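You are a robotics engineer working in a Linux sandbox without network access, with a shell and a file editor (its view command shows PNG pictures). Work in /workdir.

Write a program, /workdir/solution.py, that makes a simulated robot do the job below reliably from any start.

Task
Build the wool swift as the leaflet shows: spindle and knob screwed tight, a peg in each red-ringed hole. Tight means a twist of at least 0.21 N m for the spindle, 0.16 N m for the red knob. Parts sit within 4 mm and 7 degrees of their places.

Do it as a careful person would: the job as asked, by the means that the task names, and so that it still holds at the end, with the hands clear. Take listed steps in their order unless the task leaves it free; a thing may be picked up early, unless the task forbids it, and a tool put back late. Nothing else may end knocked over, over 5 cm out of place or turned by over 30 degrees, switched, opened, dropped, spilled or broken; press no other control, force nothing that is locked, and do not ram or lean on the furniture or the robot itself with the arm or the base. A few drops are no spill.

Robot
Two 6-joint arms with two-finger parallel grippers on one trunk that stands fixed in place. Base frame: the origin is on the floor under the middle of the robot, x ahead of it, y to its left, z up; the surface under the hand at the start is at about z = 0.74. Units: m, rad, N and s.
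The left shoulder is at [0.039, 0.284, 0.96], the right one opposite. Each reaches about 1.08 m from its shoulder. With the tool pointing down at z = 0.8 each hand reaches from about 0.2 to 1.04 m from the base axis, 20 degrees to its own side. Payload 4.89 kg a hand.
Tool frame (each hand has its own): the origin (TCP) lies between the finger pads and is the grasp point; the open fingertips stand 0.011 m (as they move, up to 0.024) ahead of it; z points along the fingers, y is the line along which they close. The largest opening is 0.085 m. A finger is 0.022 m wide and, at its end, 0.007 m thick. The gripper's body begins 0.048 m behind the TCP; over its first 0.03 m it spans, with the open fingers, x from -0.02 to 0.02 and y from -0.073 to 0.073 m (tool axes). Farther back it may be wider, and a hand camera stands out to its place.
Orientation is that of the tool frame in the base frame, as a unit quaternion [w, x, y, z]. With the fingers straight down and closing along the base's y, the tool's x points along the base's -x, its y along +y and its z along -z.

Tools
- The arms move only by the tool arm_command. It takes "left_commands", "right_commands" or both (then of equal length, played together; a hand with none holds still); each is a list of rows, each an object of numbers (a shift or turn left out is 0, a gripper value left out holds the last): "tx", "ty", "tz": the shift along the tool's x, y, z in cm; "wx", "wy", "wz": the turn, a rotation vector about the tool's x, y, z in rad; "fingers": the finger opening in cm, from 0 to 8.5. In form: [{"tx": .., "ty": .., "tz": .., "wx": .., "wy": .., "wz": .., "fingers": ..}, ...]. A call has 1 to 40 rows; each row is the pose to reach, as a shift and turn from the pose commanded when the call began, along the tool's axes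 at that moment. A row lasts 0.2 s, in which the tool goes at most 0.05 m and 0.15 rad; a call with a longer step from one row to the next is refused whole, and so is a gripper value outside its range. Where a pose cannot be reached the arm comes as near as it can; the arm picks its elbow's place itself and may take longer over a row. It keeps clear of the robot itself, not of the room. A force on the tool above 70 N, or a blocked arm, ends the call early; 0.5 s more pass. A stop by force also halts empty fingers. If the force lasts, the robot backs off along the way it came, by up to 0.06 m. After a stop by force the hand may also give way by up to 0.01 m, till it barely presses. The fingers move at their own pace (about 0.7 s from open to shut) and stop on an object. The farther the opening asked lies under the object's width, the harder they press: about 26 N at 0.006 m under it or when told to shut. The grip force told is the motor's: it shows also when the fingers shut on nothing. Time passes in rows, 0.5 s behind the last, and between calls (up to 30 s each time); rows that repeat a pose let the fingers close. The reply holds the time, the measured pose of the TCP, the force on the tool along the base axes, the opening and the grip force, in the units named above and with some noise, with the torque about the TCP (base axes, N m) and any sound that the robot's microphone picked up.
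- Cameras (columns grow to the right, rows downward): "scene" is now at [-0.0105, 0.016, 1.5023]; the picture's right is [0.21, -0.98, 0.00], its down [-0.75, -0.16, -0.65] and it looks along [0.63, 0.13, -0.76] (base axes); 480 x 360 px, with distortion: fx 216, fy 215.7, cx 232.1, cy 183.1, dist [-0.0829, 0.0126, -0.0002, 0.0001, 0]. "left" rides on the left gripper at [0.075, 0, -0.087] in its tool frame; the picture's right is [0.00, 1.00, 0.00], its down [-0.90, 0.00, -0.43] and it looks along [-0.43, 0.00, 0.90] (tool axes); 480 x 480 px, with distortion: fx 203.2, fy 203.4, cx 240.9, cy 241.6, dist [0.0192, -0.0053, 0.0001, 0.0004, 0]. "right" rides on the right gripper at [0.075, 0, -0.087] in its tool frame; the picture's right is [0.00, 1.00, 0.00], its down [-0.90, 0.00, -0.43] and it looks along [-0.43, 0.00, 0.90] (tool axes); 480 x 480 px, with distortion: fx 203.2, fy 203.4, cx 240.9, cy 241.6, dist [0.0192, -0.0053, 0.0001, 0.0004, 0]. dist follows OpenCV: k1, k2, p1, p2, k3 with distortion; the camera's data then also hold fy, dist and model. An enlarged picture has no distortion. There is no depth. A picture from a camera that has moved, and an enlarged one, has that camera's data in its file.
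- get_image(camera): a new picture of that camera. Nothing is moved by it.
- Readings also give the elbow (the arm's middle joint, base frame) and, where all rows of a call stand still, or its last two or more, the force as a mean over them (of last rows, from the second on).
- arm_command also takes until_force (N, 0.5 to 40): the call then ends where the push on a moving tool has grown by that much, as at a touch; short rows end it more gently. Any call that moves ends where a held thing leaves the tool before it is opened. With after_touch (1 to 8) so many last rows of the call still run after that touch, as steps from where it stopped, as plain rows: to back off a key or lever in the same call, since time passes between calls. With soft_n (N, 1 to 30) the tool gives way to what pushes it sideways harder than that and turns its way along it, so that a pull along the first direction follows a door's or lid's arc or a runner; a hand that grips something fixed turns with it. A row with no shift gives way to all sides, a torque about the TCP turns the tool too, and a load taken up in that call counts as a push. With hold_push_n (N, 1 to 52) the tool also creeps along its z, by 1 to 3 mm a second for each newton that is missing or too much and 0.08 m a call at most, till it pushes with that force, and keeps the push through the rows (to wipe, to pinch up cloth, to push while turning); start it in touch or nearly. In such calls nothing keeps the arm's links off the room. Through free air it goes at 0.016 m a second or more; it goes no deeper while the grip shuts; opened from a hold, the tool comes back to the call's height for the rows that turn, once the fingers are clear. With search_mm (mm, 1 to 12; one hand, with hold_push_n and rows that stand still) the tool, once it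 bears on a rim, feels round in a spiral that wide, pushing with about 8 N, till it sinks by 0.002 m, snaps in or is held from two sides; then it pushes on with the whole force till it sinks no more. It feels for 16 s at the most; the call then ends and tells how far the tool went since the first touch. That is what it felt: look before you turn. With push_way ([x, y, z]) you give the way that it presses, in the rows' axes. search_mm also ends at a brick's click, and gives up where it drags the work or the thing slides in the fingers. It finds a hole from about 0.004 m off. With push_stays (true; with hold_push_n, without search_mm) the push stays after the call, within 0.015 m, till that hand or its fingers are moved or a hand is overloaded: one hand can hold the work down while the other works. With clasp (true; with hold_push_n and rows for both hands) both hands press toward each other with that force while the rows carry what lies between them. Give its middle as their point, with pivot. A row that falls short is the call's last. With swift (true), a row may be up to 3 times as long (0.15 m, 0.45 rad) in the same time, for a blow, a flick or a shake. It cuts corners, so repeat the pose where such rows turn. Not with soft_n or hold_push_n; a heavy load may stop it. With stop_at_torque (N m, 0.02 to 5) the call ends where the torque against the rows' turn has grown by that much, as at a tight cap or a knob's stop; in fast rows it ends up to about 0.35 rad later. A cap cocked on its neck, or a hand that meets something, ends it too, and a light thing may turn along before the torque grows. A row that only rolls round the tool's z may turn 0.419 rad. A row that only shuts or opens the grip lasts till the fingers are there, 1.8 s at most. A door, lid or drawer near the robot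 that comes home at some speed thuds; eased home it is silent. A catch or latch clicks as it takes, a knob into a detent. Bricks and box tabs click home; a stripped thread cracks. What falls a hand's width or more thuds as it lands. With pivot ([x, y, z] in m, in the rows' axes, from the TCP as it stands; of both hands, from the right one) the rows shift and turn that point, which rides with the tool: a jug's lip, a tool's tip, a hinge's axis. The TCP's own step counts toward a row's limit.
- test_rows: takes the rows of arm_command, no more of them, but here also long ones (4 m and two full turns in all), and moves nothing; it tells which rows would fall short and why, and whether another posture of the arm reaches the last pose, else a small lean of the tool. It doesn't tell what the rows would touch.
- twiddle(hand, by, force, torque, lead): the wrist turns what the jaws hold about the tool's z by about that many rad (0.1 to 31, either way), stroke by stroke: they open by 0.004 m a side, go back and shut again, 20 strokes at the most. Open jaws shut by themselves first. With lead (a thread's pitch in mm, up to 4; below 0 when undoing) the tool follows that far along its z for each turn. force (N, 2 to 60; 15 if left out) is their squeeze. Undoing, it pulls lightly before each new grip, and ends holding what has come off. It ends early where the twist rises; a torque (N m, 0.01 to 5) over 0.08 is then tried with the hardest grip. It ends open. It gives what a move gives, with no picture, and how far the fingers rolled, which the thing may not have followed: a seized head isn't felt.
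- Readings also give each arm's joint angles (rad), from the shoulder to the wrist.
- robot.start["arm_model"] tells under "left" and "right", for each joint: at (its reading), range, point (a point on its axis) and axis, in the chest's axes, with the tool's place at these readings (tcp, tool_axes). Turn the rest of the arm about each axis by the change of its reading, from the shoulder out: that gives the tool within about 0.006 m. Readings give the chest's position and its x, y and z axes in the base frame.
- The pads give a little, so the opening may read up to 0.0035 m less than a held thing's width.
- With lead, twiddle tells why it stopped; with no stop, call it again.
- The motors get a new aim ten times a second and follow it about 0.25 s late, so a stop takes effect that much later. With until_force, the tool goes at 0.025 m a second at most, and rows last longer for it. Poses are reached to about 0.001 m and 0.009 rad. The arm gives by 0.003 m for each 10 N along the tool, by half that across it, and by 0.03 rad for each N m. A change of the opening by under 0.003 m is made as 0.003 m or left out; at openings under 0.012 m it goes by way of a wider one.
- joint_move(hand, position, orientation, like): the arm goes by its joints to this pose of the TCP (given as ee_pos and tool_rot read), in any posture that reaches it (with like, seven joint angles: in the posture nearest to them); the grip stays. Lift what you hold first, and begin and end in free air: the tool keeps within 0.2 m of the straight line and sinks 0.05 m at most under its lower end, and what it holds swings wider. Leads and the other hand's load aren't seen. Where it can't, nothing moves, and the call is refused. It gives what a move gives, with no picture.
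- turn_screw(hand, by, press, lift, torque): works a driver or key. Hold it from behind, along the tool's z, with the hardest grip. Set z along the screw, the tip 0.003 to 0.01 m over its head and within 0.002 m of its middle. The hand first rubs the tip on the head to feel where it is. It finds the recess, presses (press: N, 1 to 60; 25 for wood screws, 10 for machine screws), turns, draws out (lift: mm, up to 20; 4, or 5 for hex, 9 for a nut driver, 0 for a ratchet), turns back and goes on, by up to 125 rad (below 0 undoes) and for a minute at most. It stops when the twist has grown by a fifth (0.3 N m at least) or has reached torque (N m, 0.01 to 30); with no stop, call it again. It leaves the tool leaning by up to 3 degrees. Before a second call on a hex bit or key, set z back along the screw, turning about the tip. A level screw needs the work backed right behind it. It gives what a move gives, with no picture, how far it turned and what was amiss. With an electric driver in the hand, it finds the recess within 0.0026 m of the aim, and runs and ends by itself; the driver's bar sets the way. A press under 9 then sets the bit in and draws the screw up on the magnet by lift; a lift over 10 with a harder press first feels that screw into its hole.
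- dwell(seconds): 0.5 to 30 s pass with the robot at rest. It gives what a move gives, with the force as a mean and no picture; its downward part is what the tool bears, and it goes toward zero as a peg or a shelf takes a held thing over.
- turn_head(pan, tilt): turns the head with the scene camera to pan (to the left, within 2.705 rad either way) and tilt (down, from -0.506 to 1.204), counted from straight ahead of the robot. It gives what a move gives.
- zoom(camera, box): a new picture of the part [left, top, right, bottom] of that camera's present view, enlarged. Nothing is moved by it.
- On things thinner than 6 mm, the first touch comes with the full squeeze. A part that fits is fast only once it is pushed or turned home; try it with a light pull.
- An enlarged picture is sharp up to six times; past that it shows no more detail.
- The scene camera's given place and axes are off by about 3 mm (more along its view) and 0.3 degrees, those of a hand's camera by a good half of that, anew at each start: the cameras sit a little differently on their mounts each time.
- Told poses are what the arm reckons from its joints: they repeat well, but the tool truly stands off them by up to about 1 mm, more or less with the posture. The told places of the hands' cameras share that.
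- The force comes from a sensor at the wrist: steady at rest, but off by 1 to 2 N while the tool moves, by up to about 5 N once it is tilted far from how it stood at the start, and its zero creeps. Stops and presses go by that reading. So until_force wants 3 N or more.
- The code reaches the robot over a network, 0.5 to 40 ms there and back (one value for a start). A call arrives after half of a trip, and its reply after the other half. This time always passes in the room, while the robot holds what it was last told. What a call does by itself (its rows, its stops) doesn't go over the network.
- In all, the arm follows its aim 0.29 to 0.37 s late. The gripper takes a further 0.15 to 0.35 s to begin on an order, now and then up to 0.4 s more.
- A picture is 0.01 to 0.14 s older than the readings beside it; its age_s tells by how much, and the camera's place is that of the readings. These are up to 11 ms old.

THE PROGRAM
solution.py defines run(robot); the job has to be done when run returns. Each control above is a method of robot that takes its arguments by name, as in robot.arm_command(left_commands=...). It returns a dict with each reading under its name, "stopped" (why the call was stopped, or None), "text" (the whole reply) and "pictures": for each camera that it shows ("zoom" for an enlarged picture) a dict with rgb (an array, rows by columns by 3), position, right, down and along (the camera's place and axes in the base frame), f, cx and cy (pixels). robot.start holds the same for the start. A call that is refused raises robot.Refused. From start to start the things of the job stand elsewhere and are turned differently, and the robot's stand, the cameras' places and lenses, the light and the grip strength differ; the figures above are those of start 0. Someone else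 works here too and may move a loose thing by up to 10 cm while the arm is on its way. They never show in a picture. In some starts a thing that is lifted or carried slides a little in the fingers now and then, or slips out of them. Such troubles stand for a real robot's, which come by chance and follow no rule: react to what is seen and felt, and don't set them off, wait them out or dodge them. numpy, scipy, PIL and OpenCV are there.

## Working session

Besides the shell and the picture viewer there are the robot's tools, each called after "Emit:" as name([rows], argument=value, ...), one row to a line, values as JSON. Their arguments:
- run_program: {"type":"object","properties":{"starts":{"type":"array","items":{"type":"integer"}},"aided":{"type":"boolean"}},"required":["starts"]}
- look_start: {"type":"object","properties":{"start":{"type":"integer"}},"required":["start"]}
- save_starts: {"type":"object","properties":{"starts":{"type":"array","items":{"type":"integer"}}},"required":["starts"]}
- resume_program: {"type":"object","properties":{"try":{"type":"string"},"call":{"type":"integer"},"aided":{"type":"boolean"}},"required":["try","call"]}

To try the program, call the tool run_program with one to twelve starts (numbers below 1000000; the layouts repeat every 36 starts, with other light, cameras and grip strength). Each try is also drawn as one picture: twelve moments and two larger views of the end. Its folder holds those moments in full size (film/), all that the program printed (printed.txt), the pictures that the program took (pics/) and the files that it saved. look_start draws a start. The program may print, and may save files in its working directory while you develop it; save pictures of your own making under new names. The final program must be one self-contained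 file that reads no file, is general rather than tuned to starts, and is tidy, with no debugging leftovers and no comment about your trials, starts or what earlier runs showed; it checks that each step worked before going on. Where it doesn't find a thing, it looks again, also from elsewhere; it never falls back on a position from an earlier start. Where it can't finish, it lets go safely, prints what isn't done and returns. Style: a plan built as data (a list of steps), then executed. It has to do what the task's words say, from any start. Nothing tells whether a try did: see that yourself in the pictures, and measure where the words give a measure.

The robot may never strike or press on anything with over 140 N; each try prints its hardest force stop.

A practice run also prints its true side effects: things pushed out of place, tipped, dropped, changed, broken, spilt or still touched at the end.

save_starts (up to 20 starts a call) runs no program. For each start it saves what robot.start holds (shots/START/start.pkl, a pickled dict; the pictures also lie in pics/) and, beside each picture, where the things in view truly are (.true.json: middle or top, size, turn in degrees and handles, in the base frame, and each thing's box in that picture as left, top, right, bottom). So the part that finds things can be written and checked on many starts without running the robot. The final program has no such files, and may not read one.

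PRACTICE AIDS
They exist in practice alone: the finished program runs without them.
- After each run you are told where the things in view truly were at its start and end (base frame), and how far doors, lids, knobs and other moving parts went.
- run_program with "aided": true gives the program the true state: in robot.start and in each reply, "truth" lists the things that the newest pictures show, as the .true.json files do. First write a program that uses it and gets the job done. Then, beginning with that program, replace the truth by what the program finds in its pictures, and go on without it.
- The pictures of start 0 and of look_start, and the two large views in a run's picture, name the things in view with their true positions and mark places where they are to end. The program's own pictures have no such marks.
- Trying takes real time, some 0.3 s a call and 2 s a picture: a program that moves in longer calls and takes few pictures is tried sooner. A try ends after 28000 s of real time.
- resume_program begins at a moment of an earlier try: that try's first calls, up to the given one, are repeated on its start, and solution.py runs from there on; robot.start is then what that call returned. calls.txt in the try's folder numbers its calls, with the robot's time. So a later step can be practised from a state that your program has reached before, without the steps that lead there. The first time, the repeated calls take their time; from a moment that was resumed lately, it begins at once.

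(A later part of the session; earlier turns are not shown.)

```bash
cd /workdir && wc -l src/*.py && cat src/a_geometry.py src/b_models.py
```

```text
   204 src/a_geometry.py
   246 src/b_models.py
   195 src/c_vision.py
   180 src/d_search.py
   245 src/e_arm.py
   249 src/f_bench.py
   207 src/g_grips.py
   185 src/h_moves.py
   362 src/i_builder.py
    64 src/j_plan.py
  2137 total
"""Builds the wool swift of the leaflet with two arms and their hand cameras.

Every part has a small model. A survey finds the parts roughly, and before each grasp and each
fit the model's edges are matched to a close picture. The leaflet's steps are listed in PLAN.
"""
import functools
import itertools
from dataclasses import dataclass, field, replace

import cv2
import numpy as np
from scipy.optimize import linprog
from scipy.spatial.transform import Rotation

MM = 0.001
DEG = np.pi / 180
TABLE = 0.74
X, Y, Z = np.eye(3)


class Trouble(Exception):
    """A step did not go as it should."""


def succeeds(action, *arguments):
    try:
        action(*arguments)
    except Trouble as trouble:
        print(f"Trouble: {trouble}.")
        return False
    return True


# ---------------------------------------------------------------- poses and solids

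def frame(place=(0, 0, 0), turn=(0, 0, 0)):
    """A 4 x 4 pose from a place and a rotation vector."""
    pose = np.eye(4)
    pose[:3, :3] = cv2.Rodrigues(np.array(turn, float))[0]
    pose[:3, 3] = place
    return pose


def spin(turn):
    return frame(turn=turn)


def inverse(pose):
    back = np.eye(4)
    back[:3, :3] = pose[:3, :3].T
    back[:3, 3] = -pose[:3, :3].T @ pose[:3, 3]
    return back


def carry(pose, points):
    """Points of a frame, given in the frame that holds its pose."""
    return np.asarray(points) @ pose[:3, :3].T + pose[:3, 3]


def raised(pose, height):
    return frame(Z * height) @ pose


def turned_about(pose, centre, turn):
    return frame(centre, turn) @ frame(-np.asarray(centre)) @ pose


def turn_of(pose):
    return Rotation.from_matrix(pose[:3, :3]).as_rotvec()


def unit(vector):
    return vector / np.maximum(np.linalg.norm(vector, axis=-1, keepdims=True), 1e-12)


def swing(start, end):
    """The shortest turn from one direction to another."""
    axis = np.cross(start, end)
    return unit(axis) * np.arctan2(np.linalg.norm(axis), np.dot(start, end))


def angle_between(first, second):
    return float(np.arctan2(np.linalg.norm(np.cross(first, second)), np.dot(first, second)))


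def wrapped(angle, period=2 * np.pi):
    return (angle + period / 2) % period - period / 2


def bearing(vector):
    return float(np.arctan2(vector[1], vector[0]))


def gap(first, second):
    """The distance between the origins of two poses."""
    return float(np.linalg.norm(first[:3, 3] - second[:3, 3]))


def gap_across(first, second):
    """The distance between the origins of two poses, seen from above."""
    return float(np.linalg.norm(first[:2, 3] - second[:2, 3]))


def toward(degrees):
    """The level direction with this bearing."""
    return np.array([np.cos(degrees * DEG), np.sin(degrees * DEG), 0.0])


def level_directions(step=15):
    return np.array([toward(angle) for angle in range(0, 360, step)])


def spread(low, high, step):
    return np.linspace(low, high, max(2, int(np.ceil(abs(high - low) / step)) + 1))


def crowding(distance, least, enough):
    """Zero with enough room, rising to one at the least that will do, and infinite below that."""
    return np.inf if distance < least else max(0.0, (enough - distance) / (enough - least))


def cheapest(options, judge, patience=np.inf):
    """The best of (cost, option) pairs. A slow judge turns an option into (further cost, result)."""
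    best, choice = np.inf, None
    for cost, option in sorted(options, key=lambda pair: pair[0]):
        if cost >= best or patience <= 0:
            break
        further, result = judge(option)
        patience -= np.isfinite(further)
        if cost + further < best:
            best, choice = cost + further, result
    return best, choice


@dataclass
class Solid:
    """A box, or a cylinder along its own z, with these half sizes."""
    pose: np.ndarray
    half: np.ndarray
    is_round: bool = False

    def moved(self, pose):
        return Solid(pose @ self.pose, self.half, self.is_round)

    def local(self, points):
        return (points - self.pose[:3, 3]) @ self.pose[:3, :3]

    def distance(self, points):
        """The signed distance of each point from the surface."""
        local = np.abs(self.local(points))
        if self.is_round:
            over = np.stack([np.hypot(local[..., 0], local[..., 1]), local[..., 2]], -1) - self.half[1:]
        else:
            over = local - self.half
        return np.linalg.norm(np.maximum(over, 0), axis=-1) + np.minimum(over.max(-1), 0)

    def hides(self, eye, points, margin):
        """Which points this solid, grown by a margin, hides from the eye."""
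        start = self.local(eye)
        way = self.local(points) - start
        way[np.abs(way) < 1e-9] = 1e-9
        half = np.maximum(self.half + margin, 1e-5)
        ends = np.stack([(-half - start) / way, (half - start) / way])
        enter, leave = ends.min(0).max(-1), ends.max(0).min(-1)
        if self.is_round:
            square = (way[:, :2] ** 2).sum(-1)
            middle = -(way[:, :2] @ start[:2]) / square
            chord = np.sqrt(np.maximum(middle ** 2 - (start[:2] @ start[:2] - half[0] ** 2) / square, 0))
            enter, leave = np.maximum(enter, middle - chord), np.minimum(leave, middle + chord)
        return np.maximum(enter, 0) < np.minimum(leave, 1)

    def skin(self, step):
        """Points spread over the surface."""
        axes = [spread(-half, half, step) for half in self.half]
        if self.is_round:
            angles = spread(0, 2 * np.pi, step / self.half[0])[1:]
            points = [(self.half[0] * np.cos(a), self.half[0] * np.sin(a), z) for a in angles for z in axes[2]]
            points += [(0, 0, -self.half[2]), (0, 0, self.half[2])]
        else:
            grid = np.stack(np.meshgrid(*axes), -1).reshape(-1, 3)
            points = grid[(np.abs(grid) > self.half - 1e-9).any(-1)]
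        return carry(self.pose, points)


def block(xs, ys, zs):
    """A box from its spans in mm."""
    spans = np.array([xs, ys, zs]) * MM
    return Solid(frame(spans.mean(1)), np.abs(spans[:, 1] - spans[:, 0]) / 2)


def drum(radius, low, high):
    """A cylinder round the z axis from its measures in mm."""
    return Solid(frame(Z * (low + high) / 2 * MM), np.array([radius, radius, (high - low) / 2]) * MM, True)


def clearance(points, solids, enough=0.05):
    """The least distance from the points to the solids, counted up to what is enough."""
    low, high = points.min(0), points.max(0)
    middle, radius = (low + high) / 2, np.linalg.norm(high - low) / 2
    least = enough
    for solid in solids:
        if np.linalg.norm(solid.pose[:3, 3] - middle) - np.linalg.norm(solid.half) - radius < least:
            least = min(least, float(solid.distance(points).min()))
    return least


# ---------------------------------------------------------------- the parts' and the hand's shapes

@dataclass
class Shape:
    """What a thing fills and shows. Edges are short strokes: (middle, half span) pairs."""
    solids: list
    strokes: list = field(default_factory=list)
    barrels: list = field(default_factory=list)

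    def line(self, start, end, step=6):
        start, end = np.array(start, float), np.array(end, float)
        count = int(np.ceil(np.linalg.norm(end - start) / step))
        span = (end - start) / count
        self.strokes += [np.array([start + span * (i + 0.5), span / 2]) * MM for i in range(count)]

    def circle(self, radius, z, x=0, count=None):
        count = count or int(np.clip(radius * 3, 16, 48))
        angles = np.arange(2 * count + 1) * np.pi / count
        rim = np.stack([x + radius * np.cos(angles), radius * np.sin(angles), np.full_like(angles, z)], -1) * MM
        self.strokes += [np.array([rim[i], (rim[i + 1] - rim[i - 1]) / 2]) for i in range(1, 2 * count, 2)]

    def edges(self, eye):
        """All strokes, with the outlines of the round sections as seen from the eye."""
        outline = Shape([])
        for radius, low, high in self.barrels:
            opening = np.arccos(min(1.0, radius * MM / max(np.hypot(*eye[:2]), 1e-6)))
            for angle in bearing(eye) + np.array([opening, -opening]):
                x, y = radius * np.cos(angle), radius * np.sin(angle)
                outline.line((x, y, low), (x, y, high), step=2.5)
        return np.array(self.strokes + outline.strokes)

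    def skin(self):
        return np.vstack([solid.skin(6 * MM) for solid in self.solids])


def bar_shape(length, width, height, notch_up, peg_holes=()):
    """A bar with a half-lap notch and a bore in its middle. The origin is the bar's middle."""
    x, y, z, notch = length / 2, width / 2, height / 2, width / 2 + 0.9
    shape = Shape([block((notch, x), (-y, y), (-z, z)), block((-x, -notch), (-y, y), (-z, z)),
                   block((-notch - 1, notch + 1), (-y, y), (-z, 0) if notch_up else (0, z))])
    open_z = z if notch_up else -z
    for side in (1, -1):
        shape.line((-x, side * y, -open_z), (x, side * y, -open_z))
        shape.line((-notch, side * y, 0), (notch, side * y, 0))
        shape.line((side * notch, -y, open_z), (side * notch, y, open_z), step=5)
        for level in (z, -z):
            shape.line((side * x, -y, level), (side * x, y, level), step=3)
        for end in (1, -1):
            shape.line((end * notch, side * y, open_z), (end * x, side * y, open_z))
        for along in peg_holes:
            shape.circle(5.4, z, side * along, count=12)
            if along == RED_RING:
                shape.circle(13.0, z, side * along)
    shape.circle(4.25, 0 if notch_up else z, count=20)
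    return shape


def notch_shape():
    """The two edges that show on top of a foot only if its notch is up."""
    shape = Shape([])
    for x in (-23.4, 23.4):
        shape.line((x, -19, 13), (x, 19, 13), step=9)
    return shape


def ring_shape(radius, height):
    shape = Shape([drum(radius, -height / 2, height / 2)], barrels=[(radius, -height / 2, height / 2)])
    shape.circle(radius, height / 2)
    shape.circle(radius, -height / 2)
    shape.circle(5.7, height / 2)
    return shape


def spindle_shape():
    """The origin is the middle of the thumb wheel; z runs along the long shaft."""
    shape = Shape([drum(3.7, -27.4, -6), drum(16, -6, 6), drum(15, -7, 7), drum(4, 6, 77)],
                  barrels=[(3.6, -26, -8), (16, -6, 6), (4, 8, 67), (3.6, 68, 76)])
    for radius, z in ((16, 6), (16, -6), (15, 7), (15, -7), (3, 78), (3.6, -27.5)):
        shape.circle(radius, z, count=32 if radius > 10 else 16)
    return shape


def knob_shape():
    shape = Shape([drum(15.4, -12.5, 1), drum(14.4, 1, 8.5), drum(7, 8.5, 12.5)])
    for radius, z in ((16.1, -12.5), (15.3, 8.5), (5, -12.5)):
        shape.circle(radius, z)
    return shape


def peg_shape():
    """The origin is the middle of the shoulder that rests on the arm; the head is up."""
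    shape = Shape([drum(5, -15, 0), drum(8.5, 0, 5), drum(7, 5, 73), drum(9.5, 73, 80), drum(5, 80, 85)],
                  barrels=[(5, -14, -1), (8.5, 0, 5), (7, 11, 66), (9.5, 73, 80)])
    for radius, z in ((8.7, 0), (9, 81), (5, -14.5)):
        shape.circle(radius, z)
    return shape


def board_shape():
    shape = Shape([block((-65, 65), (-160, 160), (-12, 12))])
    corners = [(65, 160), (-65, 160), (-65, -160), (65, -160)]
    for z in (12, -12):
        for start, end in zip(corners, corners[1:] + corners[:1]):
            shape.line((*start, z), (*end, z))
    return shape


def leaflet_shape():
    """A card that leans back along +x. The origin is the middle of its lower edge."""
    slope = np.array([0.58, 0, 0.815])
    shape = Shape([Solid(frame(slope * 163 * MM + X * 3 * MM, swing(Z, slope)), np.array([2, 210, 163]) * MM),
                   block((25, 190), (-210, 210), (0, 25))])
    shape.line((0, -210, 2), (0, 210, 2))
    for y in (-210, 210):
        shape.line((0, y, 2), slope * 80 + (0, y, 2), step=3)
    return shape


def tip_reach(opening):
    """How far the fingertips stand ahead of the TCP."""
    return float(np.interp(opening / MM, (20, 36, 45, 60, 70, 85), (24, 22.9, 21.7, 18.8, 16, 10.8))) * MM


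def hand_solids(opening):
    """The gripper, its camera and the wrist in the tool frame."""
    half, tip = opening / MM / 2, tip_reach(opening) / MM
    solids = [block((-17, 17), (-17, 17), (-60, -48)), block((-17, 17), (-40, 40), (-100, -60)),
              block((-53, -30), (-16, 16), (-120, -80)), drum(40, -142, -95), drum(45, -290, -142)]
    for side in (1, -1):
        solids += [block((-11, 11), (side * half, side * (half + 7)), (tip - 7, tip)),
                   block((-11, 11), (side * half, side * (half + 13.5)), (tip - 38, tip - 6.5)),
                   block((-15, 15), (side * (half + 1), side * (half + 32)), (tip - 56, tip - 38))]
        links = [((half + 7, tip - 43), (12.7, -76), 19.5), ((half + 26, tip - 50), (63, -62 - half * 0.66), 17.5)]
        for start, end, width in links:
            start, end = (np.array([0, side * y, z]) * MM for y, z in (start, end))
            solids.append(Solid(frame((start + end) / 2, swing(Z, unit(start - end))),
                                np.array([width * MM, 6 * MM, np.linalg.norm(end - start) / 2 + 5 * MM])))
    return solids


@functools.cache
def hand_skin(opening_mm):
    solids = hand_solids(opening_mm * MM) + [CAMERA_BODY]
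    return np.vstack([solid.skin(12 * MM if solid.is_round else 6 * MM) for solid in solids])


CAMERA_BODY = block((66, 102), (-22, 22), (-116, -78))
RED_RING = 150
PEG_HOLES = (80, 115, RED_RING, 180)

# Colours as spans of log(red / green), log(blue / green) and brightness.
GREEN = ((-0.45, -0.08), (-0.35, -0.05), (0.1, 0.9))
BROWN = ((0.17, 0.70), (-0.70, -0.05), (0.1, 0.72))
CREAM = ((0.00, 0.14), (-0.32, -0.07), (0.6, 1.1))
BIRCH = ((0.00, 0.19), (-0.36, -0.07), (0.55, 1.1))
PINE = ((0.04, 0.28), (-0.55, -0.12), (0.45, 1.1))
BRASS = ((0.03, 0.35), (-1.20, -0.25), (0.3, 1.1))
RED = ((0.55, 2.50), (-0.25, 0.20), (0.0, 0.7))
WHITE = ((-0.04, 0.05), (-0.06, 0.04), (0.7, 1.1))
STEEL = ((-0.32, 0.10), (-0.10, 0.28), (0.05, 1.1))


@dataclass
class Hold:
    """Where the pads may take a part, in mm: how high on its axis, its width there, how far the tips
    may pass that point, how far along a bar, and whether they close along the axis."""
    height: float
    width: float
    depth: float
    aside: float = 0.0
    on_faces: bool = False
    cost: float = 0.0

    @property
    def opening(self):
        return (self.width + 14) * MM


@dataclass(eq=False)
class Kind:
    """A sort of thing: its shape, its colour at some spots, its ways to rest on a flat top and to be held."""
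    shape: Shape
    colour: tuple
    spots: np.ndarray
    rests: list
    holds: list = field(default_factory=list)
    is_round: bool = False
    period: float = np.pi
    has_tip: bool = False

    @property
    def radius(self):
        return float(np.linalg.norm(np.array(self.shape.strokes)[:, 0], axis=-1).max())

    def period_at(self, pose):
        """After what turn about the vertical the thing looks the same; zero if after any."""
        return self.period if is_upright(pose) else 2 * np.pi


def is_upright(pose):
    return abs(pose[2, 2]) > 0.9


def spots(xs, ys, zs):
    return np.array(list(itertools.product(xs, ys, zs)), float) * MM


def resting(height, lean=0.0):
    return frame(Z * height * MM, Y * lean * DEG)


def bar_kind(length, width, height, notch_up, colour, peg_holes=()):
    along = [x for x in np.linspace(-length / 2 + 6, length / 2 - 6, 14) if abs(abs(x) - RED_RING) > 14 and abs(x) > 28]
    depth = height / 2 - 2
    holds = [Hold(0, width, depth, width / 2 + 15), Hold(0, width, depth, -width / 2 - 15, cost=0.7),
             Hold(0, width, depth, width / 2 + 35, cost=1.5)]
    return Kind(bar_shape(length, width, height, notch_up, peg_holes), colour,
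                spots(along, (-width / 3.2, width / 3.2), [height / 2]), [resting(height / 2)], holds)


def ring_kind(radius, height, colour):
    middle = (radius + 6) / 2 / np.sqrt(2)
    return Kind(ring_shape(radius, height), colour, spots((-middle, middle), (-middle, middle), [height / 4]),
                [resting(height / 2), resting(radius, 90)], [Hold(0, 2 * radius, 8)], True, 0.0)


FOOT_BELOW = bar_kind(260, 45, 26, True, GREEN)
FOOT_ABOVE = bar_kind(260, 45, 26, False, GREEN)
ARM_BELOW = bar_kind(400, 36, 18, True, BROWN, PEG_HOLES)
ARM_ABOVE = bar_kind(400, 36, 18, False, CREAM, PEG_HOLES)
SPACER = ring_kind(19, 22, BROWN)
BEARING = ring_kind(21, 9, WHITE)
COLLAR = ring_kind(13, 9, BRASS)
KNOB = Kind(knob_shape(), RED, spots((-7, 7), (-7, 7), [4]), [resting(12.5), resting(17, 90), resting(12.5, 180)],
            [Hold(-4, 34, 6)], True, 0.0)
WHEEL = Hold(0, 32, 12)
SHAFT = Hold(27, 8, 6)
SPINDLE = Kind(spindle_shape(), STEEL, spots([0], [0], (-15, 0, 20, 40, 60)), [resting(16.8, 99.8)],
               [SHAFT, WHEEL, Hold(0, 14, -5.5, on_faces=True, cost=0.8)], True, 0.0, True)
PEG = Kind(peg_shape(), BIRCH, spots([0], [0], (5, 20, 35, 50, 65, 77)), [resting(8.5, 89.2)],
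           [Hold(76, 19, 15), Hold(40, 14, 6)], True, 0.0, True)
BOARD = Kind(board_shape(), PINE, spots((-55, 0, 55), range(-150, 151, 50), [12]), [resting(12)])
LEAFLET = Kind(leaflet_shape(), WHITE, spots([5], range(-200, 201, 25), [7]), [resting(0)], period=2 * np.pi)
```

```bash
cd /workdir && cat src/c_vision.py
```

```text
# ---------------------------------------------------------------- pictures and edge matching

MATCHED, WELL_MATCHED = 0.55, 0.78


class Picture:
    """A picture with its camera's pose, corrected once its mount is known, and the solids of the camera's hand."""

    def __init__(self, data, correction, hand):
        self.told = frame(data["position"])
        self.told[:3, :3] = np.stack([data["right"], data["down"], data["along"]], -1)
        self.pose = self.told if correction is None else self.told @ correction
        self.doubt = twists_of(np.eye(4), (0, 0, 8 if correction is None else 0))
        self.focal = float(data["f"])
        self.centre = np.array([data["cx"], data["cy"]], float)
        self.rgb = cv2.GaussianBlur(np.asarray(data["rgb"], np.float32) / 255, (0, 0), 0.8)
        self.hand = hand

    @property
    def eye(self):
        return self.pose[:3, 3]

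    def pixels(self, points):
        local = carry(inverse(self.pose), points)
        return self.focal * local[..., :2] / np.maximum(local[..., 2:], 1e-3) + self.centre

    def colours(self, pixels):
        maps = pixels.reshape(len(pixels), -1, 2).astype(np.float32)
        found = cv2.remap(self.rgb, maps, None, cv2.INTER_LINEAR, borderMode=cv2.BORDER_REPLICATE)
        return found.reshape(*pixels.shape[:-1], 3)

    def colours_at(self, points):
        return self.colours(self.pixels(points)[None])[0]

    def shows(self, points, own=(), others=()):
        """Which points lie in the picture, hidden neither by their own thing nor by anything else."""
        pixels = self.pixels(points)
        shown = ((pixels > 3) & (pixels < np.array(self.rgb.shape[1::-1]) - 4)).all(-1)
        nearer = points + 2 * MM * unit(self.eye - points)
        for solids, margin, ends in ((own, -0.25, points), (others, 0.8, nearer), (self.hand, 1.5, points)):
            for solid in solids:
                shown[shown] &= ~solid.hides(self.eye, ends[shown], margin * MM)
        return shown


class EdgeProfiles:
    """How strongly a picture changes across each visible stroke of a model, near where it is expected."""

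    def __init__(self, picture, bodies, others, reach):
        own = [solid.moved(pose) for shape, pose in bodies for solid in shape.solids]
        points, spans = [], []
        for shape, pose in bodies:
            strokes = shape.edges(carry(inverse(pose), picture.eye))
            points.append(carry(pose, strokes[:, 0]))
            spans.append(strokes[:, 1] @ pose[:3, :3].T)
        points, spans = np.vstack(points), np.vstack(spans)
        shown = picture.shows(points, own, others)
        self.picture, self.points = picture, points[shown]
        self.pixels = picture.pixels(self.points)
        along = picture.pixels(self.points + spans[shown]) - self.pixels
        self.normals = unit(along)[:, ::-1] * (1, -1)
        self.scale = picture.focal / np.linalg.norm(self.points - picture.eye, axis=-1)
        self.half = int(min(reach * self.scale.max(initial=0), 150)) + 4
        self.strength = np.zeros((len(self.points), 2 * self.half + 1), np.float32)
        if len(self.points):
            across = np.arange(-self.half - 1, self.half + 2)[None, :, None, None] * self.normals[:, None, None]
            taps = np.linspace(-0.8, 0.8, 5)[None, None, :, None] * along[:, None, None]
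            colour = picture.colours(self.pixels[:, None, None] + across + taps).mean(2)
            self.strength = np.linalg.norm(colour[:, 2:] - colour[:, :-2], axis=-1) / 2

    def shifts(self, twists, centre):
        """Pixels by which each stroke moves along its normal, for each small motion about a centre."""
        moves = twists[:, None, :3] + np.cross(twists[:, None, 3:], self.points - centre)
        moved = self.picture.pixels(self.points + moves * 0.01)
        return ((moved - self.pixels) * self.normals).sum(-1).T / 0.01

    def votes(self, shifts, slack):
        """For each column of shifts, the summed edge evidence within some slack of the shifted strokes."""
        evidence = self.strength / (self.strength + 0.03)
        width = 2 * int(round(slack * np.median(self.scale))) + 1
        evidence = cv2.blur(cv2.dilate(evidence, np.ones((1, width), np.uint8)), (width, 1))
        columns = np.clip(np.rint(shifts).astype(int) + self.half, 0, 2 * self.half)
        return np.take_along_axis(evidence, columns, 1).sum(0)

    def nearest(self, slack):
        """The offset in pixels of the best edge near each stroke, and the trust in it."""
        strength = self.strength
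        offsets = np.arange(1 - self.half, self.half)
        left, middle, right = strength[:, :-2], strength[:, 1:-1], strength[:, 2:]
        width = np.maximum(slack * self.scale, 1.2)[:, None]
        merit = (middle >= left) * (middle > right) * middle / (middle + 0.02) * np.exp(-0.5 * (offsets / width) ** 2)
        rows, best = np.arange(len(merit)), merit.argmax(1)
        left, middle, right = left[rows, best], middle[rows, best], right[rows, best]
        fraction = np.clip((right - left) / np.maximum(2 * (2 * middle - left - right), 1e-6), -0.5, 0.5)
        return offsets[best] + fraction, merit[rows, best]


def twists_of(axes, shift=(0, 0, 0), turn=(0, 0, 0)):
    """Motions along and about the axes of a pose, by these mm and degrees; those of size zero are left out."""
    rows = [np.r_[axis * size * MM, 0, 0, 0] for axis, size in zip(axes[:3, :3].T, shift) if size]
    rows += [np.r_[0, 0, 0, axis * size * DEG] for axis, size in zip(axes[:3, :3].T, turn) if size]
    return np.array(rows).reshape(-1, 6)


def motion(twist, centre):
    return frame(centre + twist[:3], twist[3:]) @ frame(-centre)


@dataclass
class Match:
    """The motion that brings a model onto the picture's edges, and the share of strokes that found one,
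    taken for the motion that they pin down worst."""
    motion: np.ndarray
    support: float
    strokes: int


def match(pictures, bodies, others, centre, wide, fine):
    """Fits rigidly joined bodies: a search over the wide motions, then least squares over all motions."""
    points = np.vstack([carry(pose, np.array(shape.strokes)[:, 0]) for shape, pose in bodies]) - centre
    travels = np.linalg.norm(wide[:, None, :3] + np.cross(wide[:, None, 3:], points), axis=-1).max(-1)
    fineness, shares = (20, (1.0, 0.22)) if len(wide) < 5 else (6, (1.0, 0.5, 0.25, 0.12))

    def profiles(moved, reach):
        placed = [(shape, moved @ pose) for shape, pose in bodies]
        found = [EdgeProfiles(picture, placed, others, reach) for picture in pictures]
        return [each for each in found if len(each.points)]

    moved = np.eye(4)
    for share in shares:
        slack = max(share * travels.max() / fineness, 0.15 * MM)
        steps = [spread(-share, share, 2.001 * slack / travel) for travel in travels]
        grid = np.stack(np.meshgrid(*steps), -1).reshape(-1, len(wide))
        views = profiles(moved, share * travels.sum())
        if not views:
            return Match(np.eye(4), 0.0, 0)
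        votes = sum(view.votes(view.shifts(wide, carry(moved, centre)) @ grid.T, slack) for view in views)
        best = grid[np.argmax(votes * (1 - 0.01 * (grid ** 2).sum(-1)))]
        moved = motion(best @ wide, carry(moved, centre)) @ moved

    twists = np.vstack([wide, fine])
    total = np.zeros(len(twists))
    for slack in (0.9, 0.6, 0.4, 0.3, 0.3):
        views = profiles(moved, (slack + 0.5) * 2 * MM)
        if not views:
            return Match(np.eye(4), 0.0, 0)
        shifts = np.vstack([view.shifts(twists, carry(moved, centre)) for view in views])
        offsets, trust = np.hstack([view.nearest(slack * MM) for view in views])
        weighted = shifts.T * trust / 1.5 ** 2
        step = np.linalg.solve(weighted @ shifts + np.eye(len(twists)), weighted @ offsets - total)
        total += step
        moved = motion(step @ twists, carry(moved, centre)) @ moved
    trust = np.hstack([view.nearest(0.5 * MM)[1] for view in views])
    telling = np.c_[np.ones(len(trust)), shifts[:, :len(wide)] ** 2]
    return Match(moved, float(((trust > 0.25) @ telling / (telling.sum(0) + 1e-9)).min()), len(trust))


def best_of(matches):
    """The best of some matches, taken in the order of their likelihood; a good one ends the choice."""
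    best = None
    for found in matches:
        if best is None or found.support > best.support + 0.08:
            best = found
        if best.support > WELL_MATCHED:
            break
    return best


def mount_correction(pictures, shape, pose, others):
    """How the camera truly sits, from pictures of one resting part taken with the hand turned differently."""
    mount_sizes, part_twists = ((2.5, 2.5, 2.5), (0.25, 0.25, 0.25)), twists_of(np.eye(4), (9, 9, 0.3), (0, 0, 3))
    lying = twists_of(np.eye(4), (10, 10, 8), (0, 0, 2))
    centre = pose[:3, 3]
    rows, offsets, trusts, correction = [], [], [], inverse(pictures[0].told) @ pictures[0].pose
    for picture in pictures:
        found = match([picture], [(shape, pose)], others, centre, lying, twists_of(np.eye(4), turn=(0.3, 0.3, 0)))
        if found.support < MATCHED:
            continue
        view = EdgeProfiles(picture, [(shape, found.motion @ pose)], others, MM)
        offset, trust = view.nearest(0.3 * MM)
        expected = picture.pixels(carry(inverse(found.motion), view.points))
        offsets.append(offset + ((view.pixels - expected) * view.normals).sum(-1))
        trusts.append(trust)
        rows.append(np.hstack([-view.shifts(twists_of(picture.pose, *mount_sizes), picture.eye),
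                               view.shifts(part_twists, centre)]))
    if len(rows) < 3:
        raise Trouble("too few good pictures to check the camera's mount")
    shifts, offsets = np.vstack(rows), np.hstack(offsets)
    weighted = shifts.T * np.hstack(trusts) / 3.0 ** 2
    step = np.linalg.solve(weighted @ shifts + np.eye(shifts.shape[1]), weighted @ offsets)
    if np.average((shifts @ step - offsets) ** 2, weights=np.hstack(trusts)) > 2.5 ** 2:
        raise Trouble("the pictures for checking the camera's mount disagree")
    return correction @ motion(step[:6] @ twists_of(np.eye(4), *mount_sizes), np.zeros(3))
```

```bash
cd /workdir && cat src/d_search.py
```

```text
# ---------------------------------------------------------------- finding things anywhere on the table

HEIGHT_PLAY = twists_of(np.eye(4), (0, 0, 0.5))


def likeness(rgb, colour):
    """How well colours agree with a colour's spans, from 0 to 1."""
    red, green, blue = np.moveaxis(rgb + 0.02, -1, 0)
    miss = 0.0
    for value, (low, high), soft in zip((np.log(red / green), np.log(blue / green), green), colour, (0.05, 0.04, 0.12)):
        miss = miss + ((value - np.clip(value, low, high)) / soft) ** 2
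    return np.exp(-miss)


def colour_share(pictures, kind, pose, others=()):
    """How well the visible spots of a thing show its colour."""
    points = carry(pose, kind.spots)
    found = [likeness(picture.colours_at(points), kind.colour)[picture.shows(points, (), others)]
             for picture in pictures]
    found = np.hstack(found)
    return float(found.mean()) if len(found) else 0.5


class TopView:
    """Pictures merged into a view from above of one level: its colours and its edges in eight directions."""
    CELL = 3 * MM
    LOW, HIGH = np.array([0.15, -0.66]), np.array([1.2, 1.08])

    def __init__(self, pictures, height):
        cells = np.rint((self.HIGH - self.LOW) / self.CELL).astype(int)
        xs, ys = (low + (np.arange(2 * count) - 0.5) * self.CELL / 2 for low, count in zip(self.LOW, cells))
        fine = np.stack([*np.meshgrid(xs, ys, indexing="ij"), np.full((len(xs), len(ys)), height)], -1)
        self.steepness = np.zeros(cells, np.float32)
        self.rgb = np.zeros((*cells, 3), np.float32)
        self.edges = np.zeros((8, *cells), np.float32)
        for picture in pictures:
            self.add(picture, fine, tuple(cells[::-1]))

    def add(self, picture, fine, size):
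        sparse = fine[2::4, 2::4]
        shown = picture.shows(sparse.reshape(-1, 3)).reshape(sparse.shape[:2]).astype(np.uint8)
        steepness = cv2.erode(shown, np.ones((3, 3), np.uint8)) * unit(picture.eye - sparse)[..., 2]
        steepness = cv2.resize(steepness.astype(np.float32), size, interpolation=cv2.INTER_NEAREST)
        better = steepness > self.steepness
        rgb = picture.colours(picture.pixels(fine))
        down, across = (cv2.Sobel(rgb, cv2.CV_32F, *order) / 8 for order in ((0, 1), (1, 0)))
        xx, yy, xy = (down ** 2).sum(-1), (across ** 2).sum(-1), (down * across).sum(-1)
        size_of_change = np.sqrt(np.hypot(xx - yy, 2 * xy))
        direction = np.arctan2(2 * xy, xx - yy) / 2
        for index in range(8):
            agreement = np.maximum(np.cos(2 * (direction - index * np.pi / 8)), 0) ** 2
            evidence = cv2.dilate(agreement * size_of_change / (size_of_change + 0.04), np.ones((3, 3), np.uint8))
            self.edges[index][better] = cv2.resize(evidence, size, interpolation=cv2.INTER_AREA)[better]
        self.rgb[better] = cv2.resize(rgb, size, interpolation=cv2.INTER_AREA)[better]
        self.steepness = np.maximum(self.steepness, steepness)

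    def blank(self, points):
        """Gives the surroundings of these points the colour of no part."""
        taken = np.zeros(self.steepness.shape, np.uint8)
        cells = np.clip(np.rint((points[:, :2] - self.LOW) / self.CELL).astype(int), 0, np.array(taken.shape) - 1)
        taken[tuple(cells.T)] = 1
        self.rgb[cv2.dilate(taken, np.ones((5, 5), np.uint8)) > 0] = (0, 0, 1)

    def candidates(self, kind, rest):
        """The most likely poses of a thing that rests so, best first."""
        eye = carry(inverse(rest), Z * 9.0)
        strokes = kind.shape.edges(eye)
        for solid in kind.shape.solids:
            strokes = strokes[~solid.hides(eye, strokes[:, 0], -0.3 * MM)]
        heights = carry(rest, strokes[:, 0])[:, 2]
        strokes = strokes[np.abs(heights - level_of(kind, rest)) < 11 * MM]
        strokes = strokes[np.linspace(0, len(strokes) - 1, min(len(strokes), 70)).astype(int)]
        rim = int(kind.radius / self.CELL) + 3
        layers = np.pad(np.vstack([self.edges, likeness(self.rgb, kind.colour)[None].astype(np.float32)]),
                        ((0, 0), (rim, rim), (rim, rim)))
        rows, columns = self.steepness.shape

        def mean_under(points, layer_numbers):
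            total = np.zeros((rows, columns), np.float32)
            for (row, column), layer in zip(np.rint(points[:, :2] / self.CELL).astype(int) + rim, layer_numbers):
                total += layers[layer, row:row + rows, column:column + columns]
            return total / len(points)

        best, best_yaw = np.zeros((2, rows, columns), np.float32)
        for yaw in spread(0, kind.period_at(rest), 5 * MM / kind.radius)[:-1]:
            pose = spin(Z * yaw) @ rest
            spans = strokes[:, 1] @ pose[:3, :3].T
            directions = np.rint(np.arctan2(spans[:, 1], spans[:, 0]) / (np.pi / 8) + 4).astype(int) % 8
            score = (mean_under(carry(pose, strokes[:, 0]), directions)
                     * (0.15 + mean_under(carry(pose, kind.spots), itertools.repeat(8))))
            best_yaw[score > best] = yaw
            best = np.maximum(best, score)
        for _ in range(80):
            row, column = np.unravel_index(best.argmax(), best.shape)
            yield frame((*(self.LOW + self.CELL * np.array([row, column])), 0), Z * best_yaw[row, column]) @ rest
            cv2.circle(best, (int(column), int(row)), max(4, int(0.3 * kind.radius / self.CELL)), 0.0, -1)

    def table_edges(self):
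        """Where the blue top ends toward the robot, to the right and to the left."""
        red, _, blue = np.moveaxis(self.rgb + 0.02, -1, 0)
        blueness = np.log(blue / red)
        xs, ys = (low + self.CELL * np.arange(count) for low, count in zip(self.LOW, red.shape))
        seen = (self.steepness > 0) & (ys > -0.3) & (ys < 0.7)
        rows = np.flatnonzero((seen.sum(1) > 100) & (xs < 0.6))
        by_row = np.array([np.median(blueness[row, seen[row]]) for row in rows])
        strong = [i for i in range(3, len(rows) - 5)
                  if np.median(by_row[i:i + 5]) - np.median(by_row[max(i - 5, 0):i]) > 0.07]
        front = rows[strong[0] + np.argmax(np.diff(by_row)[strong[0] - 1:strong[0] + 5]) if strong else 3]
        by_column = np.sort(np.where(self.steepness > 0, blueness, -1)[front:], 0)[-40]
        on_top = ys[by_column > np.median(by_column) - 0.12]
        return xs[front], on_top[0], on_top[-1]


def level_of(kind, rest):
    """The height at which a resting thing shows its outline best."""
    return float(carry(rest, kind.spots)[:, 2].mean())


def lengthwise(pose):
    """The bearing of a resting thing's long axis."""
    return bearing(pose[:3, 0] if is_upright(pose) else pose[:3, 2])


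def flat_twists(kind, pose, reach, turn=None):
    """The motions left to a thing that rests on a top: along it and, unless it is an upright ring, about its normal."""
    turn = turn or min(reach * MM / kind.radius, kind.period_at(pose) / 2, 23 * DEG) / DEG
    return twists_of(spin(Z * lengthwise(pose)), (reach, reach, 0), (0, 0, turn))


def loose_twists(kind, pose, reach):
    """All motions of a thing that may lie askew, each moving its outline by up to so many mm."""
    points = np.array(kind.shape.strokes)[:, 0]
    turns = [reach * MM / np.linalg.norm(np.cross(points, axis), axis=-1).max() / DEG for axis in (X, Y, Z)]
    return twists_of(pose, (reach, reach, reach), np.minimum(turns, 25) * (1, 1, not kind.is_round))


def shows_notch(pictures, pose, others):
    """Whether a foot has a notch on top; None if that is hidden."""
    views = [EdgeProfiles(picture, [(notch_shape(), pose)], others, 2 * MM) for picture in pictures]
    edges = np.hstack([view.strength.max(1) for view in views])
    return np.median(edges) > 0.028 if len(edges) > 3 else None


def shows_bore(picture, pose):
    """Whether the knob has a dark bore in its upper face."""
    face = carry(pose, Z * np.sign(pose[2, 2]) * 12 * MM)
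    middle, ring = (np.median(picture.colours_at(face + radius * MM * level_directions(45))[:, 0])
                    for radius in (1.5, 8))
    return middle < 0.6 * ring


def side_agrees(pictures, kind, pose, others=()):
    """The two feet look the same but for the notch on top, and the knob's two ends but for the bore."""
    if kind is KNOB and is_upright(pose):
        return shows_bore(pictures[0], pose) == (pose[2, 2] < 0)
    if kind in (FOOT_BELOW, FOOT_ABOVE):
        return shows_notch(pictures, pose, others) in (None, kind is FOOT_BELOW)
    return True


def looks_right(picture, part, found, others):
    """Whether a match shows the part and not something like it. Glare may hide the colour of one that fits well."""
    look = ([picture], part.kind, found.motion @ part.pose, others)
    return side_agrees(*look) and (found.support > WELL_MATCHED or colour_share(*look) > 0.3)


def refit(pictures, kind, pose, reach, others=()):
    """The merit and the pose of a resting thing, fitted within so many mm of a guess."""
    points = carry(pose, kind.spots)
    near = [picture for picture in pictures if picture.shows(points).any()]
    if not near:
        return 0.0, pose
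    if kind.is_round:
        near = [max(near, key=lambda picture: picture.shows(points).sum() + unit(picture.eye - pose[:3, 3])[2])]
    found = match(near, [(kind.shape, pose)], others, pose[:3, 3], flat_twists(kind, pose, reach), HEIGHT_PLAY)
    fitted = found.motion @ pose
    merit = found.support * colour_share(near, kind, fitted, others) * side_agrees(near, kind, fitted, others)
    return merit, raised(fitted, pose[2, 3] - fitted[2, 3])
```

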